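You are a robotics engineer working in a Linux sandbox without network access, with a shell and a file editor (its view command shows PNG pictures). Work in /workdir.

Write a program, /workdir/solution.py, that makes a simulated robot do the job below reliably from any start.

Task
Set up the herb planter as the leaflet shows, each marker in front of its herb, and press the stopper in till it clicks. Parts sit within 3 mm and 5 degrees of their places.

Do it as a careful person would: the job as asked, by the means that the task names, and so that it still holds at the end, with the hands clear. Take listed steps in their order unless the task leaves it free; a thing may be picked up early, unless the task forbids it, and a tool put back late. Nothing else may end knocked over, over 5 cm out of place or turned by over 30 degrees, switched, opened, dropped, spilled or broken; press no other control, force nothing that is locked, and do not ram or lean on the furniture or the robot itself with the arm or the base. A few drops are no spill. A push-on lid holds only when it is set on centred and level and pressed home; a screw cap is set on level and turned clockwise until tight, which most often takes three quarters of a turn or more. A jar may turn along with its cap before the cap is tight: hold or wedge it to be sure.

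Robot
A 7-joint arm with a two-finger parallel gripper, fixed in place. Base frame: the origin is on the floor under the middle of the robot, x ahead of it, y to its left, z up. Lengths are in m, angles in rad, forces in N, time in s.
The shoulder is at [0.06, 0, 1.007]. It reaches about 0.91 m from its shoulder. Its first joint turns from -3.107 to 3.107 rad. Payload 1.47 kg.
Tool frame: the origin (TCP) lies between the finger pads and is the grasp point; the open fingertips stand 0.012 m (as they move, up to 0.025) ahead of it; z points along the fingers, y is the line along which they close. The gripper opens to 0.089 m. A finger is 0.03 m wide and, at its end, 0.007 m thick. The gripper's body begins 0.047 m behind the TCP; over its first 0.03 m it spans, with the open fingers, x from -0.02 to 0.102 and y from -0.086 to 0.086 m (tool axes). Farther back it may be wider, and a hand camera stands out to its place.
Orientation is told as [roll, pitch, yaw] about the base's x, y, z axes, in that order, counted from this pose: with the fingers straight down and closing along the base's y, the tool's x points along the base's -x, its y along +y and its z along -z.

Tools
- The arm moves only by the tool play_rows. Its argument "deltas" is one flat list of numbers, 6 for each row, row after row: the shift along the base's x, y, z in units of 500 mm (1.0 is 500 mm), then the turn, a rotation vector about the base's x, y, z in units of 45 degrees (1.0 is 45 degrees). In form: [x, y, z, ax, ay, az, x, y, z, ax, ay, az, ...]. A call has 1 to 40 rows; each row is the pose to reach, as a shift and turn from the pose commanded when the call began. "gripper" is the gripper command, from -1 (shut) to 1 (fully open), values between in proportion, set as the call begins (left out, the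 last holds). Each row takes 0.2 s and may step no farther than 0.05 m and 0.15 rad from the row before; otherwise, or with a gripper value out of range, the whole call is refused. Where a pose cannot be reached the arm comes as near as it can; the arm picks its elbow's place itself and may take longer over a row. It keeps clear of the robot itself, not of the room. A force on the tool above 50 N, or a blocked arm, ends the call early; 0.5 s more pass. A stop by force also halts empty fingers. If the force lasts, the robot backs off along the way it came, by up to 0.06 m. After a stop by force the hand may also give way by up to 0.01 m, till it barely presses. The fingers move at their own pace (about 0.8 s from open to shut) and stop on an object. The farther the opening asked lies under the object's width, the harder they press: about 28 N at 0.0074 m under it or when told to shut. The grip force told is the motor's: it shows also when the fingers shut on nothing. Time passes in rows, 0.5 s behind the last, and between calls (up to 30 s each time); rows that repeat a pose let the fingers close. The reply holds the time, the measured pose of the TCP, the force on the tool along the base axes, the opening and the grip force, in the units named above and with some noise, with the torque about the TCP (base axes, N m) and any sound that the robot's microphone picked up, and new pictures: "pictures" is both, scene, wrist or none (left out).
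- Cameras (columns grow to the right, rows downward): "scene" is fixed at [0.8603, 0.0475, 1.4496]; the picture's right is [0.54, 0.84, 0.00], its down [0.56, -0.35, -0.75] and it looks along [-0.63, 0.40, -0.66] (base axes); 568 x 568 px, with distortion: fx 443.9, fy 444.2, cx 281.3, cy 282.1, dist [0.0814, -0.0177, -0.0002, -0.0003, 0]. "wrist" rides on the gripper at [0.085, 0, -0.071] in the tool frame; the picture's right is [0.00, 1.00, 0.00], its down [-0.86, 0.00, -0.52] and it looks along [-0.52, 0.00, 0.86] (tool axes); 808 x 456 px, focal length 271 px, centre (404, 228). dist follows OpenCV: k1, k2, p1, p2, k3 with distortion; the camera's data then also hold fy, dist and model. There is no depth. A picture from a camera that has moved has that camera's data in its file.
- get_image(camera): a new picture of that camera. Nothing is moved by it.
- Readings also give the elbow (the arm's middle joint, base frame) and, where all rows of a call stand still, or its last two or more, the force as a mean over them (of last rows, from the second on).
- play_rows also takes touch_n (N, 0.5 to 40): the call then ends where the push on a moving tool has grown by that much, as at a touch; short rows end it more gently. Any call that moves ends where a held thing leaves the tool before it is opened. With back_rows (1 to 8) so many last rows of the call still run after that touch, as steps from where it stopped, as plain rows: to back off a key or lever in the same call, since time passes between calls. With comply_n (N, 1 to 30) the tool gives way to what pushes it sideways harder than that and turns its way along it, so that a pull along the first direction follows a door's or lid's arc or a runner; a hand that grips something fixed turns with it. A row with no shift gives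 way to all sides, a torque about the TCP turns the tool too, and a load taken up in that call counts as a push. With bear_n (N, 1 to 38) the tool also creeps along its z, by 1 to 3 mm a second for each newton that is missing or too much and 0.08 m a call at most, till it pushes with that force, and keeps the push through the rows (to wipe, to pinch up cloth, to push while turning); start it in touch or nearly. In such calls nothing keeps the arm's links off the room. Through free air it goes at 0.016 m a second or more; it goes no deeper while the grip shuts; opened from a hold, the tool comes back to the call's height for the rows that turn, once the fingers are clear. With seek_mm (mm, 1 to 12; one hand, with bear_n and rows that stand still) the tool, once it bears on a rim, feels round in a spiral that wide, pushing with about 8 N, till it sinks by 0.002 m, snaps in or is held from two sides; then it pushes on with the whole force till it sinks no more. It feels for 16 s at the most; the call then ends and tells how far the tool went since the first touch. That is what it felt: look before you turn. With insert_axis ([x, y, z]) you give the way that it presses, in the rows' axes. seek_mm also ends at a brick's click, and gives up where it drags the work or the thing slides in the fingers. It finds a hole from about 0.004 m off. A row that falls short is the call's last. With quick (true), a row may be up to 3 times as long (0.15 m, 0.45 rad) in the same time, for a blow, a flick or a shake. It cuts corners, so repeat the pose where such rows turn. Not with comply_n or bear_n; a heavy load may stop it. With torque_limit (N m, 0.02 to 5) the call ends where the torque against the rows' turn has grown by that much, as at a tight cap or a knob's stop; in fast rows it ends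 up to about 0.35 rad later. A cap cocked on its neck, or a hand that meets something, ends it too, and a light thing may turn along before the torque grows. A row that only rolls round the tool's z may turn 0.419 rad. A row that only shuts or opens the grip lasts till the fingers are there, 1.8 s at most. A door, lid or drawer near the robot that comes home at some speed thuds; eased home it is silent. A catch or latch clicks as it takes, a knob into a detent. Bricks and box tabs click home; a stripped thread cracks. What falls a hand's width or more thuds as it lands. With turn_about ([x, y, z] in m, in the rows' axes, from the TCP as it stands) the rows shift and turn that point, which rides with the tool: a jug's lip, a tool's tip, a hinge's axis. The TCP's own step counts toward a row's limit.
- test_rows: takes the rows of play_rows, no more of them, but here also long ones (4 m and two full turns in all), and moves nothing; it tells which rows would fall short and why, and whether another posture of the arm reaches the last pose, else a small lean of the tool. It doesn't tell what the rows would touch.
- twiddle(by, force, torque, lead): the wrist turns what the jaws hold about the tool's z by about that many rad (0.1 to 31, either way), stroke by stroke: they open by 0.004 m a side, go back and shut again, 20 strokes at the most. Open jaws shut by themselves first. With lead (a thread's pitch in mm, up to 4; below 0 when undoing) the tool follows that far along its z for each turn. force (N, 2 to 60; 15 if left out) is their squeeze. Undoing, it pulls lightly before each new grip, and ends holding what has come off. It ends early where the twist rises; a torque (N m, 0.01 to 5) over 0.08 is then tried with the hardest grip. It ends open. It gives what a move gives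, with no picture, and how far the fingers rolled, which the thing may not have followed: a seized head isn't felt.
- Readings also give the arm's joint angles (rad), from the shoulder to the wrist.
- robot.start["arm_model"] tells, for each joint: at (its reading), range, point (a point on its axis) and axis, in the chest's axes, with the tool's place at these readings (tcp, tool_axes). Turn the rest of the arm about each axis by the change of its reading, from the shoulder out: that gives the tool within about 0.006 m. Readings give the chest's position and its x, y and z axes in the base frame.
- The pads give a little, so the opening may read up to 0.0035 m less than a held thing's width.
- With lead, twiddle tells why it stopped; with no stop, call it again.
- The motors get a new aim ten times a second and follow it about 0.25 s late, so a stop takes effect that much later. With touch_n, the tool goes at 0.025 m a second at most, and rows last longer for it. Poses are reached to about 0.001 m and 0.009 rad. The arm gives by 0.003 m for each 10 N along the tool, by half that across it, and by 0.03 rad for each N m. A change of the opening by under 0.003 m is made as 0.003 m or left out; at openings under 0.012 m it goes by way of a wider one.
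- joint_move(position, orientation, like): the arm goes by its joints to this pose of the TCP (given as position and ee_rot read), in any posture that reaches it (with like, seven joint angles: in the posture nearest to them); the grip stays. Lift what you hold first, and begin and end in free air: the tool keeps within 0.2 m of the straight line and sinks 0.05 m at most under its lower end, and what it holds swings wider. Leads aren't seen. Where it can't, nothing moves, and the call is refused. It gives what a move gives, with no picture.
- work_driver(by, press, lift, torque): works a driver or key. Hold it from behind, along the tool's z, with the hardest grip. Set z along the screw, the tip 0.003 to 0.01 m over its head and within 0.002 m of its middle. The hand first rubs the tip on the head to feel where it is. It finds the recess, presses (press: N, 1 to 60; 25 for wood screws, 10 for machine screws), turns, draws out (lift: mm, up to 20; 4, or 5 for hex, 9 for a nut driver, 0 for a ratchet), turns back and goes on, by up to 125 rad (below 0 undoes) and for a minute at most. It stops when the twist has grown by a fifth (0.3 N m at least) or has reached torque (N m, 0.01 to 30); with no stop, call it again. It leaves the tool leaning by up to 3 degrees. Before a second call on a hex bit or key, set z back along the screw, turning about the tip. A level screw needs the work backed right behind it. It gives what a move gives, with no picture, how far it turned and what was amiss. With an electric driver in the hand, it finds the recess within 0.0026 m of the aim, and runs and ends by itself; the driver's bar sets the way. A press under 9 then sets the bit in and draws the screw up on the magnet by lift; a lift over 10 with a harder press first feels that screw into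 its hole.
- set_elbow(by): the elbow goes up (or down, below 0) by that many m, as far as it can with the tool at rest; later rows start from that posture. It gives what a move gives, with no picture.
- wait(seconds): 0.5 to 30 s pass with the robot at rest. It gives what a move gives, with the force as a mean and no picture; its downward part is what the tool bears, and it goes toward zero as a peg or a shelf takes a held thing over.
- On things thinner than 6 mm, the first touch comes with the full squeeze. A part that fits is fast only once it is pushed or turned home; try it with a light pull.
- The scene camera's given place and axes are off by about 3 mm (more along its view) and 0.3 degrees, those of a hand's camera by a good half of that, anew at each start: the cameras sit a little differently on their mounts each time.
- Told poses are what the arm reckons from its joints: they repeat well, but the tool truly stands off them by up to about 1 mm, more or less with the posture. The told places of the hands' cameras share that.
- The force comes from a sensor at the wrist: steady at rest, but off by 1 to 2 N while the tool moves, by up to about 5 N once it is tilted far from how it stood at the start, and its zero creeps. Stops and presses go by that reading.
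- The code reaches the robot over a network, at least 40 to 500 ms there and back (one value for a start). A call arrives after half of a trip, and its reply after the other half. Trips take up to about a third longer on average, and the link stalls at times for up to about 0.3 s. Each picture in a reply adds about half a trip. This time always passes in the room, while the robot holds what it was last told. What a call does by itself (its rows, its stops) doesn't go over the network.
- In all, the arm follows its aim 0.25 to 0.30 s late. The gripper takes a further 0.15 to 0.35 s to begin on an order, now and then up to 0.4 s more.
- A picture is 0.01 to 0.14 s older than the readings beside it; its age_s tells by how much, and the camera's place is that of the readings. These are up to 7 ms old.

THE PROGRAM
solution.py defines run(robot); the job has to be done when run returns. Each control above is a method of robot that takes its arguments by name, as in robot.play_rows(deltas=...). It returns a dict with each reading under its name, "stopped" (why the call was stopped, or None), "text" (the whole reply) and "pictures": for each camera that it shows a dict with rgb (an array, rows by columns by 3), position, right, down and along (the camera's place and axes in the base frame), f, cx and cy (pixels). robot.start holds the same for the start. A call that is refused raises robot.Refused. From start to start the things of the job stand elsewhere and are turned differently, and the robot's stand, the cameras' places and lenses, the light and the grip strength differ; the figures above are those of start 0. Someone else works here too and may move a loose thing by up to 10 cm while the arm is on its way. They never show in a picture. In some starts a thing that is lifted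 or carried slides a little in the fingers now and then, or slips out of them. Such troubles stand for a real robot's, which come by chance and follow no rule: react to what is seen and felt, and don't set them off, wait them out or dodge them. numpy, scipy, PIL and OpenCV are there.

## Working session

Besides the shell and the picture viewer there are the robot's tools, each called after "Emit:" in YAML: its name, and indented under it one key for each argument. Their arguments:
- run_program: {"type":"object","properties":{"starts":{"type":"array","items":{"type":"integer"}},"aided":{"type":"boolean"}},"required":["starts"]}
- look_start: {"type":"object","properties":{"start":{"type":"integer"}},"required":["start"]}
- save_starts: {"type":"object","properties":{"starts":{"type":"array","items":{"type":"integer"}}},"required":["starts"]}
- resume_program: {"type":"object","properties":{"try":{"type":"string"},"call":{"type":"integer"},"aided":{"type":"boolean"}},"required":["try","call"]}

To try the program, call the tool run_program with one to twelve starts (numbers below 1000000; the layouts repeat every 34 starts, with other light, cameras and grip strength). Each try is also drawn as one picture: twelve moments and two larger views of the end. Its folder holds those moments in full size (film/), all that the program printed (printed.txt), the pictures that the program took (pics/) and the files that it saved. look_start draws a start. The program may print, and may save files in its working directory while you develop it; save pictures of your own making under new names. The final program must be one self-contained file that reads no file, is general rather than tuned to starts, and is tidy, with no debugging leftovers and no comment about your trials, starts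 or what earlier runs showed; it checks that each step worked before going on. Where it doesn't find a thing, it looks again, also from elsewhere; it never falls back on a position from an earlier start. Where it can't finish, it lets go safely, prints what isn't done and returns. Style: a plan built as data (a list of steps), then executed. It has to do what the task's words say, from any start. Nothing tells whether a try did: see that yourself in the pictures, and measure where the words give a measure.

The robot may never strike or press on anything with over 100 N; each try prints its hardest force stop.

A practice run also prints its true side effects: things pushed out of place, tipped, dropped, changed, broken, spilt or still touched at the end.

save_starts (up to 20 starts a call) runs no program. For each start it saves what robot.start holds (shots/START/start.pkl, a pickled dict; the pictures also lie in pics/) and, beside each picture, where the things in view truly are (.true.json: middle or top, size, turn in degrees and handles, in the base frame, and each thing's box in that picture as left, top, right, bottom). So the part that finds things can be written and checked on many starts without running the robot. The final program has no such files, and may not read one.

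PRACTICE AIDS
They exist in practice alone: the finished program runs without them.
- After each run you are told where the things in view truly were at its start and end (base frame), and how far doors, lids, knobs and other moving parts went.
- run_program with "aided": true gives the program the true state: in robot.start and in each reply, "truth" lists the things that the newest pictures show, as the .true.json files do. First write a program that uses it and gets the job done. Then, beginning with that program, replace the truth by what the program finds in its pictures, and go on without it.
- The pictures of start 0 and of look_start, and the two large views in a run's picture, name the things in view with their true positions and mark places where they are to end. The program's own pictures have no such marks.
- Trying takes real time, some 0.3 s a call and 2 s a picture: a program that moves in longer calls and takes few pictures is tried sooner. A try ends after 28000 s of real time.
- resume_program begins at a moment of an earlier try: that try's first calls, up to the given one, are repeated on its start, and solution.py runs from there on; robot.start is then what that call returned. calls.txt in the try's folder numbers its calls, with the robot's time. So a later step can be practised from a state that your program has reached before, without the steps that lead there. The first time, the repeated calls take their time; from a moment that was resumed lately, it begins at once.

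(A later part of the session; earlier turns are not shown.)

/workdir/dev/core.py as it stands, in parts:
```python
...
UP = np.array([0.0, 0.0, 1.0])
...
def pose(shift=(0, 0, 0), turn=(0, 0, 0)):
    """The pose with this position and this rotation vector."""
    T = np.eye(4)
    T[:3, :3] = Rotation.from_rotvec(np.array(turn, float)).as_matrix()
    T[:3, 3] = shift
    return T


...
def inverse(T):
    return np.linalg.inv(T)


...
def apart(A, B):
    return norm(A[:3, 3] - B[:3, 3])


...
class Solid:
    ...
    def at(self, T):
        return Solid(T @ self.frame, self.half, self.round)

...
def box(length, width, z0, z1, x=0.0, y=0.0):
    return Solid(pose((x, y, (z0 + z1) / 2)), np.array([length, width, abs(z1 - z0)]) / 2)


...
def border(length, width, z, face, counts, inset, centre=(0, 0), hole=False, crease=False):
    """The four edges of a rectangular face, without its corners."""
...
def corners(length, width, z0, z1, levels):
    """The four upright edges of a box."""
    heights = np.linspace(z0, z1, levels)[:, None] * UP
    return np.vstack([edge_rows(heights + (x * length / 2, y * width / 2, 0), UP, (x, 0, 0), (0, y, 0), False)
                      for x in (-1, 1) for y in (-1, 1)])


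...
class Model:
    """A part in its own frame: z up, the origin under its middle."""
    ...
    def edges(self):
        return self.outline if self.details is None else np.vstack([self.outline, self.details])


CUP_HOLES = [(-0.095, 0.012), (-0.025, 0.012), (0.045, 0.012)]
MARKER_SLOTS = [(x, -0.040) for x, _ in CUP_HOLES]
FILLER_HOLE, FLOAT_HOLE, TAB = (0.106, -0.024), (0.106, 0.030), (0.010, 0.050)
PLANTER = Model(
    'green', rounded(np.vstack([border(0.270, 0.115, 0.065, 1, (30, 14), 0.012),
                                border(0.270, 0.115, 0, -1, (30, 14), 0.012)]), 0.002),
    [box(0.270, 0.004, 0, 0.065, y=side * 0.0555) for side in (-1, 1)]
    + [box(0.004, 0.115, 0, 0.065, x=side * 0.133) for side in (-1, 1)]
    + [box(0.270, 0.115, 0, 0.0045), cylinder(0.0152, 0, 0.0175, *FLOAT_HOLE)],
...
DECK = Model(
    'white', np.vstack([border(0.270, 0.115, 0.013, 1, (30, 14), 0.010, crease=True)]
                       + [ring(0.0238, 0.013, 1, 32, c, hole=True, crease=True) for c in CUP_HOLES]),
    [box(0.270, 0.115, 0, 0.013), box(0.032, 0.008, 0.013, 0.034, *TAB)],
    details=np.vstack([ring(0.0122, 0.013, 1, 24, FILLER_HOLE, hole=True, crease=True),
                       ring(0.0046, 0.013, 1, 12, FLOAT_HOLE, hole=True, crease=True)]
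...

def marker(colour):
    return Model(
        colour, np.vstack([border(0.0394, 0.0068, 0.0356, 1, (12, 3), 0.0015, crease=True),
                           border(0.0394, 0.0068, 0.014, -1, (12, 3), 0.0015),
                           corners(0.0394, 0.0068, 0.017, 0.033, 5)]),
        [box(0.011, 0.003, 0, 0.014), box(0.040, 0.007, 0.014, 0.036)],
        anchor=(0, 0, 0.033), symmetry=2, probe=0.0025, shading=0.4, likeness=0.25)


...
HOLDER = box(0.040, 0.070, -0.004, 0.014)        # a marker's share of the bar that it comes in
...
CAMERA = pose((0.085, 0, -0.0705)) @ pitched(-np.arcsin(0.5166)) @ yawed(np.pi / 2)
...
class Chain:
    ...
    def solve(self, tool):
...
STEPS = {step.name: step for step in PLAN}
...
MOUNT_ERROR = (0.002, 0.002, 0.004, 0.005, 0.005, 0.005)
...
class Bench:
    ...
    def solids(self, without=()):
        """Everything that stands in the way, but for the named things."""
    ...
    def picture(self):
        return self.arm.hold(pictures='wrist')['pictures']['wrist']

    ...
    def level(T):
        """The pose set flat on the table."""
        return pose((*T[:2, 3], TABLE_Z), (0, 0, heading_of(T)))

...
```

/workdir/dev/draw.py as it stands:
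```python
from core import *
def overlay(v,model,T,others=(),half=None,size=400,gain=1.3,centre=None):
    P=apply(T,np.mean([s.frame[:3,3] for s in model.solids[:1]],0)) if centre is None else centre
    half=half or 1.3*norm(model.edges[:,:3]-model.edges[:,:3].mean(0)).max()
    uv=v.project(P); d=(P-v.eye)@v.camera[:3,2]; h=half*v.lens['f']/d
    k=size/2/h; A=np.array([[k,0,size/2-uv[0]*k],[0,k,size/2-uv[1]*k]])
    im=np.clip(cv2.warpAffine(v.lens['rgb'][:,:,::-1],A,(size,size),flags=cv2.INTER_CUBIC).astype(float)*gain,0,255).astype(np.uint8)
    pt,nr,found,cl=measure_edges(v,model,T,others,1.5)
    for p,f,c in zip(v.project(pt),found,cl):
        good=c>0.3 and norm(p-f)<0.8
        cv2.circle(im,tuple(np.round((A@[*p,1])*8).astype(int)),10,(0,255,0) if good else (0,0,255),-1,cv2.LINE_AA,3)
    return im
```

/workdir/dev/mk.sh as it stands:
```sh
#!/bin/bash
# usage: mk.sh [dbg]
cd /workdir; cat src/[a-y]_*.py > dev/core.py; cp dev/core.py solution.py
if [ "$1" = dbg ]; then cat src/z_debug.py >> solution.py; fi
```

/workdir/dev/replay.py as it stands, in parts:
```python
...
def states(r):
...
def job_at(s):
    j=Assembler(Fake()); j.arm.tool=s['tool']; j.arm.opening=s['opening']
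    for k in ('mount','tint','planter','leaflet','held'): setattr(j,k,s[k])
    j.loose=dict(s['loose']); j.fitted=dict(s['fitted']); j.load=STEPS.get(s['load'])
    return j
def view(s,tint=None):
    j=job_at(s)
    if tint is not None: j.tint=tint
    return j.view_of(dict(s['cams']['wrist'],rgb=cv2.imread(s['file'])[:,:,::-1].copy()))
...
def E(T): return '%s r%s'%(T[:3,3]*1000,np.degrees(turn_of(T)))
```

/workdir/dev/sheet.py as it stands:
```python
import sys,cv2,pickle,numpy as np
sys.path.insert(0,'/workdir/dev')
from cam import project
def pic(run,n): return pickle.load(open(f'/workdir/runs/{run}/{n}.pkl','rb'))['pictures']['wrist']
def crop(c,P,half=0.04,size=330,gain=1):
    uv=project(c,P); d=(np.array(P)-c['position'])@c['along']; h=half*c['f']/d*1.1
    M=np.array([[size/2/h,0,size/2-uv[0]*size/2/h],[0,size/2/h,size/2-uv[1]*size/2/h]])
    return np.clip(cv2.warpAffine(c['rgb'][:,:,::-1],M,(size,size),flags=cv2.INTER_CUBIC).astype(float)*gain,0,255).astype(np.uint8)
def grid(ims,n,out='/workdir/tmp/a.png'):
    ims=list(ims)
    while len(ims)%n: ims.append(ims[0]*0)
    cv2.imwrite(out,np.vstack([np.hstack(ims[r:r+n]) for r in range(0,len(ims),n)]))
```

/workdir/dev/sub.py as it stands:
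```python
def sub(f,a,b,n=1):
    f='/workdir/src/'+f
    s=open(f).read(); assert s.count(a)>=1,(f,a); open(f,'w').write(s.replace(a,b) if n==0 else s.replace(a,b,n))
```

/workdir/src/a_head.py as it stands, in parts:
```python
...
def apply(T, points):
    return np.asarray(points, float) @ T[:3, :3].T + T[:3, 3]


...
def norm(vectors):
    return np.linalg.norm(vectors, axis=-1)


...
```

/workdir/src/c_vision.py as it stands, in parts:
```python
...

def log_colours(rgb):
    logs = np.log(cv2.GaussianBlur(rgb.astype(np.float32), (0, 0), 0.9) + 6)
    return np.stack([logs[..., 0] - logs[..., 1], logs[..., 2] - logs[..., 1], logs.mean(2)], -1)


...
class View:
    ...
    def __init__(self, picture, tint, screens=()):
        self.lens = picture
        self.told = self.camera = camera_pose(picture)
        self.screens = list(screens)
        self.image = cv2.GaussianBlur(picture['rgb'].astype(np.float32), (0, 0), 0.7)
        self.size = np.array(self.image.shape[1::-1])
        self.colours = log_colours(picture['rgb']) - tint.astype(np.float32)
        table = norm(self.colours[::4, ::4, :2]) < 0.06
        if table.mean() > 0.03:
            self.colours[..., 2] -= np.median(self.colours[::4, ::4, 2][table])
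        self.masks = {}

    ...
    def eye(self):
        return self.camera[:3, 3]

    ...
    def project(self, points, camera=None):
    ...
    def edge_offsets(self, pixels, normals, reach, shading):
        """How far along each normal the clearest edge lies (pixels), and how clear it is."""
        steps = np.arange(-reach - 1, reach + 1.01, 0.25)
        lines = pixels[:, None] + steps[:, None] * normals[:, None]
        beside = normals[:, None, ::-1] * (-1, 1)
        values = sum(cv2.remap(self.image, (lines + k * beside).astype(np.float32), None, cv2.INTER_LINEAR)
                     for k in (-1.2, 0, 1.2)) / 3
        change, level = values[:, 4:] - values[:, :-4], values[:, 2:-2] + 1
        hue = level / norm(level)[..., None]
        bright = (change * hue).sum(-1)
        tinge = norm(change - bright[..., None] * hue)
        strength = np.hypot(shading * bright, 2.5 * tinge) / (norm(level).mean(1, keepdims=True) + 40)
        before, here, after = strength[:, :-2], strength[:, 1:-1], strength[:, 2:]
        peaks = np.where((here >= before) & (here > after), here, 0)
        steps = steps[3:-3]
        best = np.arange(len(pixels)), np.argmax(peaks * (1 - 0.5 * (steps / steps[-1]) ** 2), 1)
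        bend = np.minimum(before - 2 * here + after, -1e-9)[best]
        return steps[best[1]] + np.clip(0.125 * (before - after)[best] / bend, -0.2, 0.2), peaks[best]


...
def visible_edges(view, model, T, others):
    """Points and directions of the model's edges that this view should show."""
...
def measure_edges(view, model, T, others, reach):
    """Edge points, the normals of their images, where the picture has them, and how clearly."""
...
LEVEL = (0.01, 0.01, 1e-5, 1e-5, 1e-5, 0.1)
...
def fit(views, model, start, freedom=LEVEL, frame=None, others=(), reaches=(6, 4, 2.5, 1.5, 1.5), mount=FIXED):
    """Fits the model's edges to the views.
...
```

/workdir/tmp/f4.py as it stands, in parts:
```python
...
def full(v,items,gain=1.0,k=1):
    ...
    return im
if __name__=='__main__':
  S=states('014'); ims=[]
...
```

View /workdir/runs/015_start7/film.png

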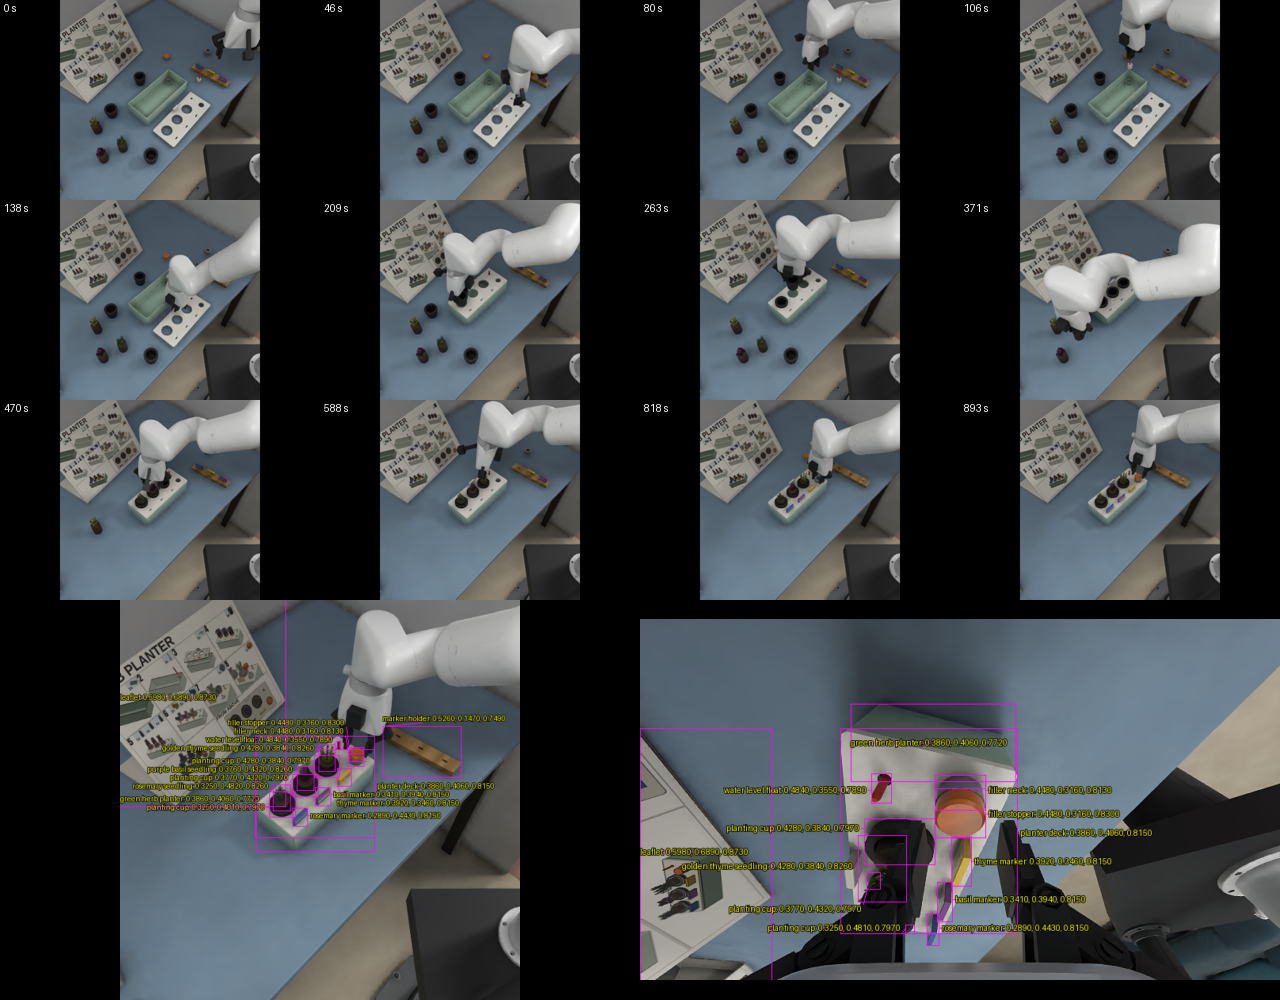

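```bash
cd /workdir && grep -v "  fit\|search\|truly\|travel\|set_opening" runs/015_start7/log.txt | cut -c1-150 | sed 's/\[c[0-9]* //' | head -150
```

```text
p9 t62]    calibrate ('[-1.4  1.3  0.3] r[-0.1  0.   0.1]', array([-1.2,  0.5,  1.4])) 30.9s
p10 t67]    orient_planter [384.4 406.  740. ] h-43.1 l0.0 4.6s
p10 t67] ==  float
p10 t67]    choose_grasp ('float', 0.006, 0.026000000000000002, '[494.3 204.6 828.8] h90.0 l0.0', [0.48, 0.44, 0.83, 2.01, 0.0, -0.0, 0.0]) 4.7s
p11 t89]    lower ('16.6', 4, '[494.4 207.  865.6] h89.6 l0.2', [-0.3, 0.1, -0.1]) 1.2s
p12 t94]    lower ('37.0', 4, '[494.2 207.4 828.7] h89.1 l0.2', [-0.3, 0.0, -0.3]) 2.3s
p15 t110]    line_up (True, '[ 0.2  0.3 17.1] r[-0.1  0.2  0.3]') 5.2s
p15 t113]    lower ('19.1', 5, '[481.8 356.2 833.3] h136.6 l0.1', [-0.4, -0.4, 3.6]) 3.1s
p16 t118]    inspect ('float', '[0.8 0.  0.1] r[0.1 0.2 0. ]') 0.1s
p16 t118] ==  deck
p16 t118]    choose_grasp ('deck', 0.008, 0.028, '[324.8 331.4 780.9] h138.5 l0.0', [0.42, 0.9, 0.78, 1.62, 0.0, -0.0, 0.0]) 1.1s
p17 t130]    lower ('71.5', 4, '[324.6 331.9 810.8] h138.5 l0.2', [-0.5, 0.3, -0.1]) 2.4s
p18 t135]    lower ('30.0', 4, '[324.4 332.2 780.5] h138.6 l0.2', [-0.2, 0.2, -0.3]) 1.4s
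p22 t154]    line_up (True, '[ 0.   0.4 33.2] r[0.1 0.2 0.1]') 3.6s
p22 t157]    stop: stopped in row 11: the force on the tool changed by as much as was asked; the commanded pose now lies on the row's line, as fa
p22 t157]    lower ('35.2', 5, '[425.3 436.1 838.4] h136.9 l0.2', [-0.3, -0.1, 0.0]) 3.9s
p23 t162]    inspect ('deck', '[-0.   0.9 -0.3] r[-0.2 -0.2  0. ]') 0.1s
p23 t162] ==  rosemary cup
p23 t162]    choose_grasp ('rosemary cup', 0.055, 0.075, '[492.  485.5 802.1] h165.0 l0.0', [0.65, 0.84, 0.8, 1.11, -0.0, -0.0, 0.0]) 13.7s
p24 t186]    lower ('52.7', 4, '[488.5 495.7 820.9] h164.7 l0.3', [-0.1, 0.3, 0.0]) 2.0s
p25 t190]    lower ('19.8', 4, '[489.5 495.1 801.7] h164.7 l0.3', [-0.2, 0.2, 0.0]) 1.9s
p31 t214]    line_up (True, '[ 0.7 -0.1 44.7] r[0.1 0.  0. ]') 16.1s
p31 t218]    stop: stopped in row 13: the force on the tool changed by as much as was asked; the commanded pose now lies on the row's line, as fa
p31 t218]    lower ('46.5', 5, '[323.5 479.9 832.9] h-117.8 l0.4', [-0.3, -0.2, 0.3]) 5.2s
p32 t224]    inspect ('rosemary cup', '[-0.8 -0.  -1. ] r[0. 1. 0.]') 0.0s
p32 t224] ==  basil cup
p32 t224]    choose_grasp ('basil cup', 0.055, 0.075, '[311.3 604.7 803.5] h135.0 l6.0', [0.65, 1.18, 0.8, 1.96, 0.0, 0.1, -0.0]) 10.6s
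p33 t247]    lower ('52.9', 4, '[307.2 613.3 822.7] h135.2 l6.2', [-0.1, -0.1, -0.1]) 1.8s
p34 t251]    lower ('19.3', 4, '[307.6 613.1 803.3] h133.9 l6.2', [-0.7, -0.1, 0.0]) 1.8s
p36 t264]    SLID basil cup [-0.1 -0.1 -0.7] r[ 0.1  1.2 -0. ]
p40 t274]    line_up (True, '[ 0.2 -0.  43.7] r[-0.1  0.2 -0.1]') 13.3s
p40 t277]    lower ('45.7', 5, '[374.6 432.4 835. ] h166.6 l5.2', [-0.6, -1.1, 3.4]) 4.3s
p41 t282]    inspect ('basil cup', '[-0.7 -0.6 -0.7] r[-0.   0.8 -0. ]') 0.1s
p41 t282] ==  thyme cup
p41 t282]    choose_grasp ('thyme cup', 0.055, 0.075, '[104.4 439.5 803.5] h-150.0 l6.0', [0.44, 1.47, 0.8, 0.95, -0.0, -0.1, -0.0]) 11.4s
p42 t304]    lower ('53.1', 4, '[102.6 438.6 821.7] h-149.9 l6.0', [0.0, 0.1, 0.0]) 1.8s
p43 t308]    lower ('18.7', 4, '[102.5 438.4 803.7] h-151.1 l6.0', [-0.3, 0.0, 0.3]) 1.2s
p46 t328]    line_up (True, '[-0.1 -0.2 44.6] r[ 0.  -0.2  0. ]') 4.2s
p46 t332]    lower ('46.6', 5, '[426.3 383.2 834.5] h107.0 l6.2', [-0.9, -0.3, 3.9]) 4.9s
p47 t338]    inspect ('thyme cup', '[-0.7 -0.4 -1.1] r[-0.   1.2 -0. ]') 0.1s
p47 t338] ==  rosemary seedling
p47 t338]    choose_grasp ('rosemary seedling', 0.036, 0.055999999999999994, '[145.9 552.2 806.5] h150.0 l0.0', [0.56, 1.42, 0.81, 1.94, 0.0, -0
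p49 t363]    lower ('72.6', 4, '[145.9 551.3 806.2] h152.4 l0.3', [-0.3, 0.3, 0.2]) 2.8s
p51 t383]    SLID rosemary seedling [ 0.7  0.2 -2.7] r[0. 0. 0.]
p52 t385]    line_up (True, '[-0.2 -0.3 52.6] r[ 0.  -0.2  0. ]') 4.0s
p52 t389]    lower ('51.0', 5, '[323.  480.7 847. ] h-58.2 l0.2', [0.0, 0.0, 1.8]) 5.6s
p53 t394]    inspect ('rosemary seedling', '[-1.   0.1 -0.5] r[-0.1 -0.4  0. ]') 0.0s
p53 t394] ==  basil seedling
p53 t394]    choose_grasp ('basil seedling', 0.036, 0.055999999999999994, '[106.5 625.4 806.5] h-0.0 l0.0', [0.63, 1.5, 0.81, -1.65, 0.0, -0.0, 
p55 t424]    lower ('72.2', 4, '[105.7 622.9 806.5] h2.8 l0.2', [-0.2, 0.3, -0.2]) 2.4s
p58 t442]    line_up (True, '[ 0.2 -0.1 51.7] r[ 0.1 -0.1 -0.1]') 3.5s
p58 t446]    lower ('48.0', 5, '[374.6 432.1 847. ] h-13.0 l0.2', [-0.3, -0.4, 1.8]) 4.5s
p59 t450]    inspect ('basil seedling', '[-0.7 -0.2 -0.4] r[ 0.1 -0.3 -0. ]') 0.0s
p59 t450] ==  thyme seedling
p59 t450]    choose_grasp ('thyme seedling', 0.036, 0.055999999999999994, '[237.8 657.2 806.5] h135.0 l0.0', [0.68, 1.31, 0.81, 2.09, -0.0, -0.0
p60 t485]    choose_grasp ('thyme seedling', 0.036, 0.055999999999999994, '[228.  665.8 806.5] h136.2 l0.0', [0.69, 1.32, 0.81, 2.09, 0.0, -0.0,
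p62 t507]    lower ('72.7', 4, '[228.  665.9 806.1] h135.5 l0.0', [0.0, 0.2, -0.4]) 2.2s
p68 t533]    line_up (True, '[ 0.3  0.3 52.2] r[0.1 0.3 0.3]') 12.3s
p68 t536]    lower ('47.9', 5, '[425.7 384.8 846.7] h107.1 l0.2', [0.6, -0.2, 2.1]) 4.8s
p69 t541]    inspect ('thyme seedling', '[-0.4 -0.1 -0.2] r[ 0.  -0.2 -0. ]') 0.1s
p69 t541] ==  rosemary marker
p69 t541]    choose_grasp ('rosemary marker', 0.04, 0.06, '[569.7 198.  787.6] h-37.5 l6.0', [0.55, 0.37, 0.79, -2.12, -0.0, 0.1, 0.0]) 3.5s
p70 t568]    lower ('65.3', 4, '[568.8 198.7 814.1] h-38.0 l6.3', [-0.1, 0.1, -0.4]) 2.2s
p71 t572]    lower ('26.8', 4, '[567.1 198.8 787.4] h-37.9 l6.2', [-0.1, 0.3, -0.1]) 1.3s
p73 t592]    SLID rosemary marker [-0.   3.6 -5. ] r[ 2.7  0.  -0. ]
p76 t600]    line_up (True, '[ 0.   0.  17.8] r[-0.4  0.1 -0.1]') 10.6s
p76 t602]    stop: stopped in row 5: the force on the tool changed by as much as was asked; the commanded pose now lies on the row's line, as fa
p76 t602]    lower ('19.8', 5, '[286.7 441.3 856.9] h-132.8 l9.4', [0.0, 0.6, 0.5]) 2.5s
p79 t609]    line_up (True, '[-0.   0.  18.6] r[-0.5  0.  -0. ]') 9.9s
p79 t611]    stop: stopped in row 4: the force on the tool changed by as much as was asked; the commanded pose now lies on the row's line, as fa
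p79 t611]    lower ('20.6', 5, '[287.3 441.2 856.7] h-132.8 l9.3', [-0.2, 0.3, 0.5]) 2.4s
p83 t621]    line_up (True, '[ 1.1  0.2 18.2] r[ 0.2 -0.  -0. ]') 14.3s
p83 t623]    stop: stopped in row 4: the force on the tool changed by as much as was asked; the commanded pose now lies on the row's line, as fa
p83 t623]    lower ('20.2', 5, '[286.9 442.2 856.7] h-132.7 l8.6', [0.0, 0.4, 0.6]) 2.5s
p84 t626]    line_up (True, '[ 0.3  1.1 18. ] r[ 0.2 -0.  -0. ]') 3.2s
p84 t628]    stop: stopped in row 5: the force on the tool changed by as much as was asked; the commanded pose now lies on the row's line, as fa
p84 t628]    lower ('20.0', 5, '[286.7 441.4 856.5] h-132.6 l8.6', [-0.1, 0.2, 0.9]) 2.6s
p85 t632]    line_up (True, '[-1.2 -0.  18.1] r[-0.1  0.4 -0. ]') 3.1s
p85 t633]    stop: stopped in row 4: the force on the tool changed by as much as was asked; the commanded pose now lies on the row's line, as fa
p85 t633]    lower ('20.1', 5, '[288.1 440.8 856.7] h-132.7 l9.0', [-0.3, 0.0, 0.6]) 2.5s
p87 t639]    line_up (True, '[ 0.4 -1.2 17.9] r[ 0.2 -0.  -0. ]') 6.7s
p87 t641]    stop: stopped in row 5: the force on the tool changed by as much as was asked; the commanded pose now lies on the row's line, as fa
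p87 t641]    lower ('19.9', 5, '[287.9 443.3 856.9] h-132.7 l8.6', [0.3, 0.3, 0.7]) 2.8s
p89 t646]    line_up (True, '[ 2.1  0.5 17.3] r[ 0.2 -0.   0. ]') 6.2s
p89 t648]    stop: stopped in row 5: the force on the tool changed by as much as was asked; the commanded pose now lies on the row's line, as fa
p89 t648]    lower ('19.3', 5, '[285.8 443.2 857.1] h-132.6 l8.7', [0.1, 0.0, 0.4]) 2.4s
p90 t652]    line_up (True, '[ 0.6  1.8 17.6] r[ 0.2 -0.  -0. ]') 3.0s
p90 t654]    lower ('19.6', 5, '[285.5 441.  843.8] h-132.6 l8.7', [0.1, 0.2, -0.2]) 4.8s
p91 t659]    inspect ('rosemary marker', '[ 0.8  0.6 -2.1] r[-0.1  0.  -0. ]') 0.0s
p91 t659] ==  basil marker
p91 t659]    choose_grasp ('basil marker', 0.04, 0.06, '[483.4  91.  786.2] h142.5 l0.0', [0.43, 0.21, 0.79, 0.87, -0.0, -0.0, -0.0]) 3.1s
p92 t677]    lower ('65.1', 4, '[484.5  96.2 812.6] h141.4 l0.2', [0.1, 0.3, -0.1]) 2.2s
p93 t682]    lower ('26.5', 4, '[483.7  96.3 786.3] h141.4 l0.2', [-0.1, 0.1, -0.1]) 1.4s
p95 t696]    SLID basil marker [ 0.1  4.1 -7.9] r[ 2.4  0.  -0. ]
p96 t699]    SLID basil marker [ 0.  -3.5 -0.4] r[-7.3 -0.   0. ]
p99 t706]    line_up (True, '[-0.3 -0.6 17.8] r[-0.3  0.   0.1]') 13.3s
p99 t709]    lower ('19.8', 5, '[340.5 397.1 846.2] h-133.0 l5.1', [-1.4, -2.2, 1.1]) 4.2s
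p100 t714]    inspect ('basil marker', None) 0.0s
p100 t714] ==  thyme marker
p100 t714]    choose_grasp ('thyme marker', 0.04, 0.06, '[525.6 146.3 786.2] h138.7 l0.0', [0.49, 0.3, 0.79, 1.02, 0.0, -0.0, 0.0]) 3.4s
p101 t731]    lower ('65.5', 4, '[524.7 148.5 813. ] h140.9 l0.1', [0.0, 0.1, 0.3]) 2.7s
p102 t736]    lower ('26.8', 4, '[525.  147.  785.9] h141.6 l0.1', [-0.1, 0.2, 0.2]) 1.3s
p104 t752]    SLID thyme marker [ 0.   3.9 -1.3] r[ 5.5 -0.1  0.1]
p105 t754]    SLID thyme marker [-0.  -4.7 -1. ] r[-11.1   0.   -0. ]
p106 t758]    line_up (True, '[-0.2  0.1 17.7] r[-0.1  0.1 -0.1]') 7.6s
p106 t760]    lower ('19.7', 5, '[392.7 348.9 839.8] h-133.2 l5.4', [-0.5, 0.1, -0.1]) 3.7s
p107 t765]    inspect ('thyme marker', '[-0.1 -0.2 -0.2] r[ 0. -0. -0.]') 0.0s
p107 t765] ==  filler neck
p107 t765]    choose_grasp ('filler neck', 0.034, 0.054000000000000006, '[685.9 139.4 776.7] h75.0 l0.0', [0.64, 0.22, 0.78, 2.05, 0.0, -0.0, 0.
p108 t792]    lower ('80.0', 4, '[686.2 140.6 799.1] h75.3 l0.2', [0.0, 0.1, 0.1]) 2.2s
p109 t797]    lower ('22.6', 4, '[686.4 140.  776.7] h75.8 l0.4', [0.0, 0.1, 0.1]) 1.2s
p113 t816]    line_up (True, '[ 0.4  0.  13.8] r[-0.1  0.2  0. ]') 7.0s
p113 t818]    lower ('15.8', 5, '[445.2 316.4 837.7] h136.7 l0.3', [-0.7, -0.4, 4.2]) 3.6s
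p114 t823]    inspect ('filler neck', '[0.2 0.2 0.1] r[-0.2  0.6 -0. ]') 0.0s
p114 t823] ==  stopper
p114 t823]    choose_grasp ('stopper', 0.032, 0.052000000000000005, '[654.  360.5 774.3] h-30.0 l6.0', [0.69, 0.55, 0.77, -2.07, -0.0, -0.1, 0.0
p115 t855]    lower ('86.4', 4, '[654.5 361.7 794.7] h-29.8 l5.8', [0.2, 0.3, 0.2]) 3.3s
p116 t859]    lower ('20.9', 4, '[655.2 361.6 774.7] h-29.8 l5.8', [0.3, 0.2, 0.3]) 1.5s
p119 t882]    line_up (True, '[ 0.3 -0.  10.4] r[ 0.1 -0.1 -0.1]') 3.8s
p119 t885]    stop: stopped in row 6: the force on the tool changed by as much as was asked; the commanded pose now lies on the row's line, as f
p119 t885]    lower ('12.4', 5, '[445.8 316.  855. ] h151.5 l6.1', [0.1, 0.2, 0.7]) 4.4s
p119 t888]    stop: None ['heard: snap'] F [-7.4, -4.8, 24.3] w 0.032 [446.7 316.6 853.8] h151.5 l6.2
p119 t888]    lower ('14.0', 28, '[446.7 316.6 853.8] h151.5 l6.2', [-7.4, -4.8, 24.3]) 8.3s
p120 t892]    inspect ('stopper', '[ 0.5 -0.7 -0.8] r[ 0.  -0.5 -0. ]') 0.0s
```

```bash
cd /workdir && cat > tmp/f5.py <<'E'
from replay import *
S=states('015'); ims=[]
for p,h in ((72,73),(73,73),(94,95),(95,95),(103,104),(104,104)):
    s=S[p]; v=view(s); st=STEPS[S[h]['load']]
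    T=s['tool']@S[h]['held']
    ims.append(overlay(v,st.model,T,half=0.036,size=480,gain=1.2,centre=apply(T,(0,0,0.018))))
sgrid(ims,2)
E
dev/py tmp/f5.py; grep "c20[6-9] \|c21[0-2] \|c27[2-7] " runs/015_start7/log.txt | cut -c1-190; sed -n '206,212p;272,277p' runs/015_start7/calls.txt
```

```text
[c206 p71 t572]    lower ('26.8', 4, '[567.1 198.8 787.4] h-37.9 l6.2', [-0.1, 0.3, -0.1]) 1.3s
[c207 p71 t574]    set_opening (0, 0.04) 2.1s
[c208 p72 t576]       fit rosemary marker 1 q0.85 n22 [566.3 199.7 744. ] h-128.3 l0.0 d [0. 0. 0.] r[ 0.   0.  -0.5] TRUE d[ 0.7 -0.7 -0. ] yaw 52.0 tilt 0
[c210 p72 t588]    truly in hand rosemary marker [-0.8  1.5  2.2] was [-1.3  0.1 -0.6] tilt 0 yaw -12.0
[c211 p72 t592]    travel ('[286.7 440.8 900.5] h-132.6 l6.2', [1.23, 0.1, -0.13, 2.15, -0.03, 0.79, 0.3]) 13.8s
[c212 p73 t592]       fit rosemary marker 1 q0.32 n34 [288.3 440.9 857. ] h137.0 l0.0 d [-0.  -0.2 -0.1] r[-0.  0. -0.] TRUE d[ 1.6  0.1 -3. ] yaw -43.0 tilt 0
[c212 p73 t592]       fit rosemary marker 1 q0.70 n34 [286.6 439.  854.8] h137.0 l4.6 d [-0.   2.4 -2.3] r[ 4.6  0.  -0. ] TRUE d[ 2.4  0.9 -0.8] yaw -43.0 tilt 0
[c212 p73 t592]       fit rosemary marker 1 q0.75 n36 [285.8 438.1 852.1] h137.0 l2.7 d [-0.   3.6 -1. ] r[ 2.7  0.  -0. ] TRUE d[3.6 2.3 1.9] yaw -43.0 tilt 0
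[c212 p73 t592]       fit rosemary marker 1 q0.55 n38 [282.1 434.1 849.4] h137.0 l15.4 d [-0.1  9.1  0.3] r[15.3  0.1 -0.1] TRUE d[4.6 3.4 5.2] yaw -43.0 tilt 0
[c212 p73 t592]    SLID rosemary marker [-0.   3.6 -5. ] r[ 2.7  0.  -0. ]
[c212 p73 t592]       fit deck 1 q1.00 n113 [384.3 406.  798.4] h-43.0 l0.0 d [ 0.1 -0.4  0.4] r[-0. -0. -0.] TRUE d[ 1.8 -0.  -0.4] yaw -43.0 tilt 0
[c272 p93 t682]    lower ('26.5', 4, '[483.7  96.3 786.3] h141.4 l0.2', [-0.1, 0.1, -0.1]) 1.4s
[c273 p93 t684]    set_opening (0, 0.04) 2.0s
[c274 p94 t685]       fit basil marker 1 q0.54 n24 [484.1  96.1 744. ] h51.4 l0.0 d [-0.   0.1 -0. ] r[-0.  -0.   0.2] TRUE d[ 1.9 -1.1  0. ] yaw 52.0 tilt 0
[c276 p94 t696]    truly in hand basil marker [1.4 1.5 4.5] was [ 1.6 -1.   0.3] tilt 0 yaw 136.0
[c276 p94 t696]    travel ('[338.2 394.3 899.7] h-133.1 l0.1', [1.14, 0.12, -0.19, 2.09, 0.03, 0.93, 0.13]) 5.4s
[c277 p95 t696]       fit basil marker 1 q0.01 n36 [338.6 393.7 857.2] h136.5 l0.2 d [0.  0.2 0.2] r[-0. -0.  0.] TRUE d[ 1.5  0.3 -5.2] yaw 136.0 tilt 0
[c277 p95 t696]       fit basil marker 1 q0.58 n36 [343.2 398.5 858.6] h136.5 l9.6 d [ 0.  -6.5  1.5] r[-9.7 -0.  -0. ] TRUE d[-1.  -2.4 -6.3] yaw 136.0 tilt 0
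[c277 p95 t696]       fit basil marker 1 q0.70 n38 [335.8 390.9 849.2] h136.4 l2.5 d [ 0.1  4.1 -3.9] r[ 2.4  0.  -0. ] TRUE d[3.7 2.5 2.8] yaw 136.0 tilt 0
[c277 p95 t696]       fit basil marker 1 q0.66 n37 [335.4 390.2 847.7] h136.4 l1.1 d [-0.1  4.8 -1.4] r[ 1.   0.1 -0. ] TRUE d[4.4 3.5 4.3] yaw 136.0 tilt 0
[c277 p95 t696]    SLID basil marker [ 0.1  4.1 -7.9] r[ 2.4  0.  -0. ]
[c277 p95 t696]       fit deck 1 q1.00 n85 [384.  406.3 797.9] h-43.1 l0.1 d [ 0.3 -0.1 -0.1] r[-0.  -0.1  0. ] TRUE d[ 2.  -0.3  0.1] yaw -43.0 tilt 0
206 572.3 s play_rows
207 574.5 s play_rows
208 575.5 s play_rows
209 580.3 s play_rows
210 587.7 s play_rows
211 591.6 s play_rows
212 592.5 s play_rows
272 681.9 s play_rows
273 684.1 s play_rows
274 685.0 s play_rows
275 689.9 s play_rows
276 695.6 s play_rows
277 696.5 s play_rows
```

View /workdir/tmp/a.png

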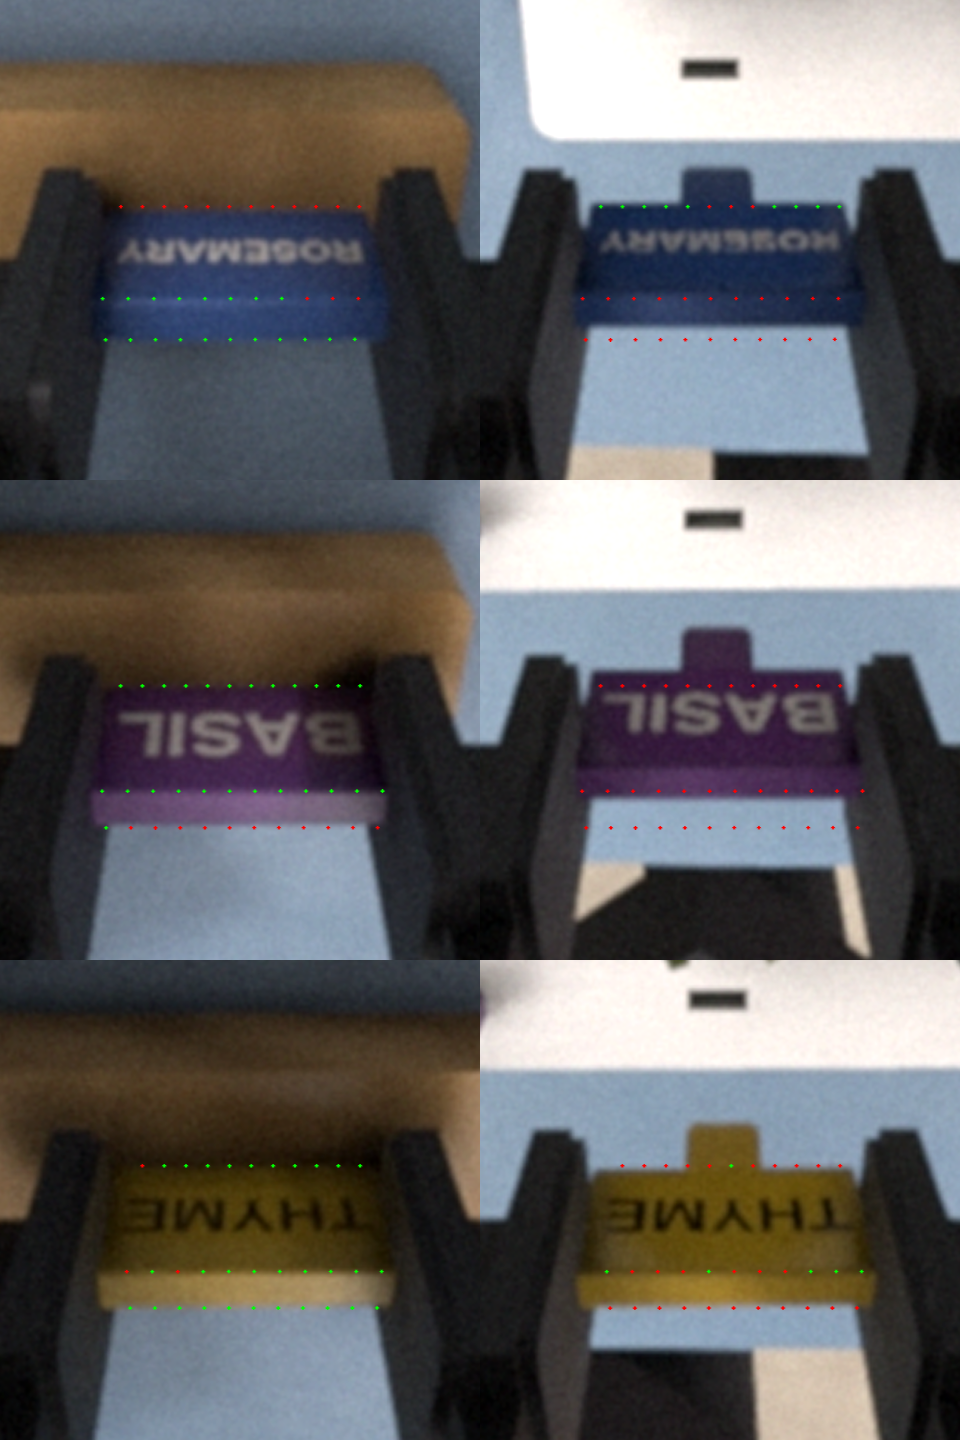

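```bash
cd /workdir && cat > tmp/f6.py <<'E'
from replay import *
S=states('015')
groups={}
for p,s in enumerate(S):
    if s and s['load'] and 'file' in s: groups.setdefault(s['load'],[]).append(p)
for name,ps in groups.items():
    if name in('rosemary marker','basil marker'): continue
    ps=[ps[0]-1]+ps
    if name=='thyme marker': ps=ps[:2]
    held=S[ps[1]]['held']; model=STEPS[name].model
    line=name.ljust(18)
    vs=[view(S[p]) for p in ps]
    pt,al=visible_edges(vs[1],model,S[ps[1]]['tool']@held,())
    v=vs[1]; px=v.project(pt); tg=v.project(pt+1e-4*al)-px; nr=tg[:,::-1]*(1,-1)/(norm(tg)[:,None]+1e-12)
    for g in (1,1.5,2.2,2.8):
        O=[];W=[]
        for v in vs:
            v.image=cv2.GaussianBlur((128*(v.lens['rgb']/128.)**g).astype(np.float32),(0,0),0.7)
            o,w=v.edge_offsets(px,nr,2.5,model.shading); O.append(o); W.append(w>0.04*g)
        O=np.array(O); W=np.array(W)
        d=(O[1:]-O[0])[W[1:]&W[0]]
        line+=' | g%.1f n%d med %.2f p80 %.2f'%(g,len(d),np.median(abs(d)),np.percentile(abs(d),80))
    print(line)
E
dev/py tmp/f6.py
```

```text
float              | g1.0 n71 med 0.31 p80 0.89 | g1.5 n71 med 0.22 p80 0.84 | g2.2 n67 med 0.37 p80 0.80 | g2.8 n62 med 0.21 p80 0.66
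deck               | g1.0 n374 med 0.12 p80 0.35 | g1.5 n374 med 0.08 p80 0.24 | g2.2 n374 med 0.06 p80 0.16 | g2.8 n374 med 0.06 p80 0.16
rosemary cup       | g1.0 n410 med 0.30 p80 0.84 | g1.5 n323 med 0.24 p80 0.64 | g2.2 n215 med 0.10 p80 0.30 | g2.8 n134 med 0.06 p80 0.12
basil cup          | g1.0 n362 med 0.36 p80 1.01 | g1.5 n276 med 0.31 p80 0.68 | g2.2 n193 med 0.10 p80 0.28 | g2.8 n130 med 0.10 p80 0.28
thyme cup          | g1.0 n150 med 0.30 p80 1.05 | g1.5 n116 med 0.15 p80 0.70 | g2.2 n72 med 0.09 p80 0.35 | g2.8 n59 med 0.06 p80 0.26
rosemary seedling  | g1.0 n64 med 0.59 p80 1.06 | g1.5 n59 med 0.34 p80 0.65 | g2.2 n37 med 0.10 p80 0.31 | g2.8 n18 med 0.06 p80 0.49
basil seedling     | g1.0 n60 med 0.51 p80 0.94 | g1.5 n56 med 0.29 p80 0.64 | g2.2 n32 med 0.12 p80 0.23 | g2.8 n15 med 0.12 p80 0.31
thyme seedling     | g1.0 n173 med 0.61 p80 1.10 | g1.5 n137 med 0.27 p80 0.63 | g2.2 n78 med 0.16 p80 0.35 | g2.8 n20 med 0.09 p80 0.16
thyme marker       | g1.0 n29 med 0.98 p80 1.12 | g1.5 n15 med 0.52 p80 0.91 | g2.2 n12 med 0.09 p80 0.49 | g2.8 n12 med 0.08 p80 0.17
filler neck        | g1.0 n209 med 0.54 p80 1.12 | g1.5 n203 med 0.41 p80 1.12 | g2.2 n125 med 0.18 p80 0.67 | g2.8 n38 med 0.12 p80 0.40
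stopper            | g1.0 n110 med 0.43 p80 0.79 | g1.5 n110 med 0.31 p80 0.67 | g2.2 n108 med 0.37 p80 0.65 | g2.8 n97 med 0.32 p80 0.57
```

```bash
cd /workdir && cat > tmp/e.py <<'E'
from sub import sub
sub('c_vision.py',"self.image = cv2.GaussianBlur(picture['rgb'].astype(np.float32), (0, 0), 0.7)","self.image = cv2.GaussianBlur(picture['rgb'].astype(np.float32) ** GAMMA, (0, 0), 0.7)")
sub('c_vision.py',"def log_colours(rgb):","GAMMA = 2.2\n\n\ndef log_colours(rgb):")
sub('c_vision.py',"}\n\n\nGAMMA","}\nGAMMA")
sub('c_vision.py','''        change, level = values[:, 4:] - values[:, :-4], values[:, 2:-2] + 1
        hue = level / norm(level)[..., None]
        bright = (change * hue).sum(-1)
        tinge = norm(change - bright[..., None] * hue)
        strength = np.hypot(shading * bright, 2.5 * tinge) / (norm(level).mean(1, keepdims=True) + 40)
        before, here, after = strength[:, :-2], strength[:, 1:-1], strength[:, 2:]
        peaks = np.where((here >= before) & (here > after), here, 0)
        steps = steps[3:-3]
        best = np.arange(len(pixels)), np.argmax(peaks * (1 - 0.5 * (steps / steps[-1]) ** 2), 1)
        bend = np.minimum(before - 2 * here + after, -1e-9)[best]
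''','''        change, level = values[:, 4:] - values[:, :-4], values[:, 2:-2] + 1
        hue = level.mean(1, keepdims=True) / norm(level.mean(1))[:, None, None]
        bright = (change * hue).sum(-1)
        strength = np.hypot(shading * bright, 2.5 * norm(change - bright[..., None] * hue))
        clarity = strength / (GAMMA * norm(level) * (1 + 40 / norm(level ** (1 / GAMMA))))
        before, here, after = strength[:, :-2], strength[:, 1:-1], strength[:, 2:]
        peaks = np.where((here >= before) & (here > after), clarity[:, 1:-1], 0)
        steps = steps[3:-3]
        best = np.arange(len(pixels)), np.argmax(peaks * (1 - 0.5 * (steps / steps[-1]) ** 2), 1)
        bend = np.minimum(before - 2 * here + after, -1e-9)[best]
''')
sub('b_models.py','''def marker(colour):
    return Model(
        colour, np.vstack([border(0.0394, 0.0068, 0.0356, 1, (12, 3), 0.0015, crease=True),
                           border(0.0394, 0.0068, 0.014, -1, (12, 3), 0.0015),
                           corners(0.0394, 0.0068, 0.017, 0.033, 5)]),
        [box(0.011, 0.003, 0, 0.014), box(0.040, 0.007, 0.014, 0.036)],
''','''def marker(colour):
    foot = border(0.040, 0.007, 0.014, -1, (16, 3), 0.0015)
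    return Model(
        colour, np.vstack([border(0.040, 0.007, 0.036, 1, (12, 3), 0.0015, crease=True),
                           foot[np.abs(foot[:, 0]) > 0.007], corners(0.040, 0.007, 0.017, 0.033, 5)]),
        [box(0.011, 0.003, 0, 0.014), box(0.040, 0.007, 0.014, 0.036)],
        details=np.vstack([border(0.011, 0.003, 0, -1, (5, 1), 0.0015), corners(0.011, 0.003, 0.003, 0.010, 4)]),
''')
E
dev/py tmp/e.py && dev/mk.sh dbg; cat > dev/dims.py <<'E'
"""residuals of edge groups, in mm, from logged runs"""
from replay import *
import core
def keys(model):
    R=model.edges; K=[]
    for r in R:
        if abs(r[5])>0.9: K.append('flank z%d'%(round(r[2]*100/2.01)*20 if 0 else 0)+' r%.1f'%(1000*(abs(r[:3]@r[6:9]) if model.symmetry else norm(r[:2]))))
        elif model is PLANTER: K.append('z%d %s'%(r[2]>0.03,'end' if abs(r[4])>0.9 else 'side'))
        elif model is DECK:
            k='border '+('end' if abs(r[4])>0.9 else 'side')
            for nm,cs,rad in (('cup',CUP_HOLES,0.026),('fill',[FILLER_HOLE],0.014),('float',[FLOAT_HOLE],0.006),('slot',MARKER_SLOTS,0.008)):
                if any(norm(r[:2]-c)<rad for c in cs): k=nm+(('end' if abs(r[4])>0.9 else 'side') if nm=='slot' else '')
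            K.append(k)
        else: K.append('z%.1f r%.1f'%(r[2]*1000,1000*abs(r[:3]@r[9:12])))
    return np.array(K)
def periods(S,name):
    """lists of (view, frame, others, start pose) in which the part stays put in frame"""
    out=[]
    loose=[p for p,s in enumerate(S) if s and 'file' in s and name in s['loose'] and norm((s['tool']@CAMERA)[:3,3]-s['loose'][name][:3,3])<0.27]
    if loose: out.append([(p,S[loose[-1]]['loose'][name]) for p in loose if apart(S[p]['loose'][name],S[loose[-1]]['loose'][name])<0.01][-5:])
    for p,s in enumerate(S):
        if s and 'file' in s and s['load']==name and S[p-1]['load']!=name: out.append([(p,s['tool']@s['held'])])
    return out
def mount_of(S):
    ps=[p for p,s in enumerate(S) if s and 'file' in s and np.allclose(s['mount'],np.eye(4))][-4:]
    vs=[view(S[p]) for p in ps]
    f=fit(vs,DECK,S[ps[-1]+1]['loose']['deck'],(0.01,0.01,0,0.001,0.001,0.1),reaches=(9,6,4,2.5,1.5,1.5),mount=MOUNT_ERROR)
    return f
if __name__=='__main__':
  SS=[states(r) for r in sys.argv[1:]]
  for S in SS:
    f=mount_of(S); print('mount',E(f.mount),f.quality)
    for s in S:
        if s: s['mount']=f.mount
  for names in (['float'],['deck'],['rosemary cup','basil cup','thyme cup'],['rosemary seedling','basil seedling','thyme seedling'],['rosemary marker','basil marker','thyme marker'],['filler neck'],['stopper']):
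    rows=[]; nper=0; qs=[]
    for S in SS:
      for name in names:
        model=STEPS[name].model; K=keys(model); U=sorted(set(K))
        for per in periods(S,name):
            vs=[view(S[p]) for p,_ in per]; j=job_at(S[per[0][0]])
            oth=j.solids([name])+([HOLDER.at(per[0][1])] if 'marker' in name and not j.load else [])
            held=j.load is not None
            f=fit(vs,model,per[-1][1],(0.0003,0.0003,0.004,0.002,0.002,0.01) if held else LEVEL,others=oth); qs.append(f.quality)
            if f.quality<0.5: continue
            for v in vs:
                pt,nr,found,cl=measure_edges(v,model,f.pose,oth,2)
                if not len(pt): continue
                loc=apply(inverse(f.pose),pt); al=visible_edges(v,model,f.pose,oth)[1]@f.pose[:3,:3]
                idx=[np.argmin(norm(model.edges[:,:3]-l)+0.001*norm(model.edges[:,3:6]-a)) for l,a in zip(loc,al)]
                R=model.edges[idx]; px=v.project(pt); e=((found-px)*nr).sum(1)
                sl=lambda d:((v.project(pt+1e-4*d@f.pose[:3,:3].T)-px)*nr).sum(1)*10
                flank=abs(R[:,5])>0.9
                rad=np.where(flank[:,None],R[:,6:9]+R[:,9:12],R[:,9:12])*(1,1,0); rad/=norm(rad)[:,None]+1e-9
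                for i in range(len(pt)): pass
                a,b=sl(rad),sl(np.tile(UP,(len(pt),1))); sx,sy=sl(np.tile([1.,0,0],(len(pt),1))),sl(np.tile([0,1.,0],(len(pt),1)))
                rows+=[(nper,held,U.index(K[k]),a[i],b[i],sx[i],sy[i],e[i],cl[i]) for i,k in enumerate(idx)]
            nper+=1
    n=2*len(U)+3*nper; A=np.zeros((len(rows),n)); prior=np.r_[np.full(2*len(U),1/0.5**2),np.zeros(3*nper)]
    for i,(per,held,g,a,b,sx,sy,e,cl) in enumerate(rows):
        o=2*len(U)+3*per; A[i,2*g]=a; A[i,2*g+1]=b; A[i,o:o+3]=sx,sy,b; prior[o:o+3]=(10,10,0.1) if held else (0.1,0.1,1e4)
    e=np.array([r[7] for r in rows]); cl=np.array([r[8] for r in rows]); x=np.zeros(n)
    for _ in range(15):
        w=cl/(1+((e-A@x)/0.35)**2); x=np.linalg.solve(A.T*w@A+np.diag(prior),A.T@(w*e))
    g=np.array([r[2] for r in rows])
    print(names[0],'q',np.round(np.percentile(qs,[0,25,50]),2))
    for k,u in enumerate(U):
        m=g==k
        if m.sum()>3: print('   %-16s n%4d clear %.2f out %+.2f up %+.2f  mad %.2f'%(u,m.sum(),cl[m].mean(),x[2*k],x[2*k+1],np.median(abs(e-A@x)[m])))
E
dev/py dev/dims.py 015
```

```text
mount [-1.45  0.77 -0.32] r[-0.18  0.03  0.09] 0.9980276
float q [0.87 0.89 0.92]
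   flank z0 r11.0   n  24 clear 0.87 out -0.13 up +0.00  mad 0.37
   flank z0 r2.8    n  68 clear 1.00 out +0.21 up -0.00  mad 0.17
   z0.0 r10.2       n  60 clear 1.00 out +0.31 up +0.16  mad 0.21
   z20.0 r11.0      n 108 clear 0.96 out -0.01 up -0.12  mad 0.15
deck q [0.75 0.79 0.83]
   border end       n  10 clear 1.00 out +0.01 up -0.01  mad 0.05
   border side      n 176 clear 1.00 out +0.07 up +0.06  mad 0.11
   cup              n 222 clear 1.00 out -0.24 up -0.01  mad 0.15
   fill             n  67 clear 0.94 out -0.32 up +0.01  mad 0.14
   float            n  42 clear 0.93 out -0.28 up -0.08  mad 0.23
   slotend          n  36 clear 1.00 out -0.19 up -0.03  mad 0.10
   slotside         n  72 clear 1.00 out -0.22 up +0.07  mad 0.08
rosemary cup q [0.61 0.65 0.7 ]
   flank z0 r23.3   n  26 clear 1.00 out +0.13 up -0.00  mad 0.24
   flank z0 r27.5   n  36 clear 1.00 out +0.37 up -0.00  mad 0.21
   z0.0 r20.5       n 153 clear 0.85 out +0.35 up +0.12  mad 0.83
   z40.0 r27.5      n 158 clear 0.81 out +0.31 up -0.02  mad 0.40
   z52.0 r20.4      n 380 clear 0.93 out -0.09 up +0.05  mad 0.29
   z52.0 r27.5      n 512 clear 0.98 out -0.12 up -0.10  mad 0.35
rosemary seedling q [0.69 0.7  0.75]
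   flank z0 r18.0   n 188 clear 1.00 out +0.07 up -0.00  mad 0.16
   z0.0 r17.1       n 189 clear 0.97 out +0.18 up +0.72  mad 0.38
   z58.0 r18.0      n 103 clear 0.87 out +0.13 up +0.01  mad 0.38
rosemary marker q [0.36 0.54 0.57]
   flank z0 r20.0   n  96 clear 1.00 out -0.14 up -0.00  mad 0.19
   flank z0 r5.5    n  24 clear 0.42 out +0.17 up -0.00  mad 0.70
   z0.0 r1.5        n  25 clear 0.40 out -0.13 up +0.05  mad 0.38
   z14.0 r3.5       n  49 clear 0.98 out -0.22 up +0.25  mad 0.18
   z36.0 r20.0      n  57 clear 0.99 out -0.30 up -0.15  mad 0.27
   z36.0 r3.5       n 349 clear 0.91 out -0.46 up -0.04  mad 0.40
filler neck q [0.71 0.71 0.72]
   flank z0 r16.8   n  12 clear 0.92 out +0.02 up -0.00  mad 0.27
   z10.0 r16.8      n  49 clear 0.81 out -0.03 up -0.03  mad 0.76
   z24.5 r16.7      n 140 clear 0.99 out +0.05 up -0.28  mad 0.27
   z24.5 r8.9       n 128 clear 1.00 out -0.23 up -0.03  mad 0.34
stopper q [0.66 0.71 0.75]
   flank z0 r16.0   n  18 clear 1.00 out -0.07 up -0.00  mad 0.53
   z16.7 r15.9      n  79 clear 1.00 out -0.13 up +0.32  mad 0.33
   z19.0 r14.1      n 129 clear 0.82 out -0.08 up -0.14  mad 0.28
   z6.0 r16.0       n  61 clear 0.93 out +0.00 up -0.17  mad 0.21
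```

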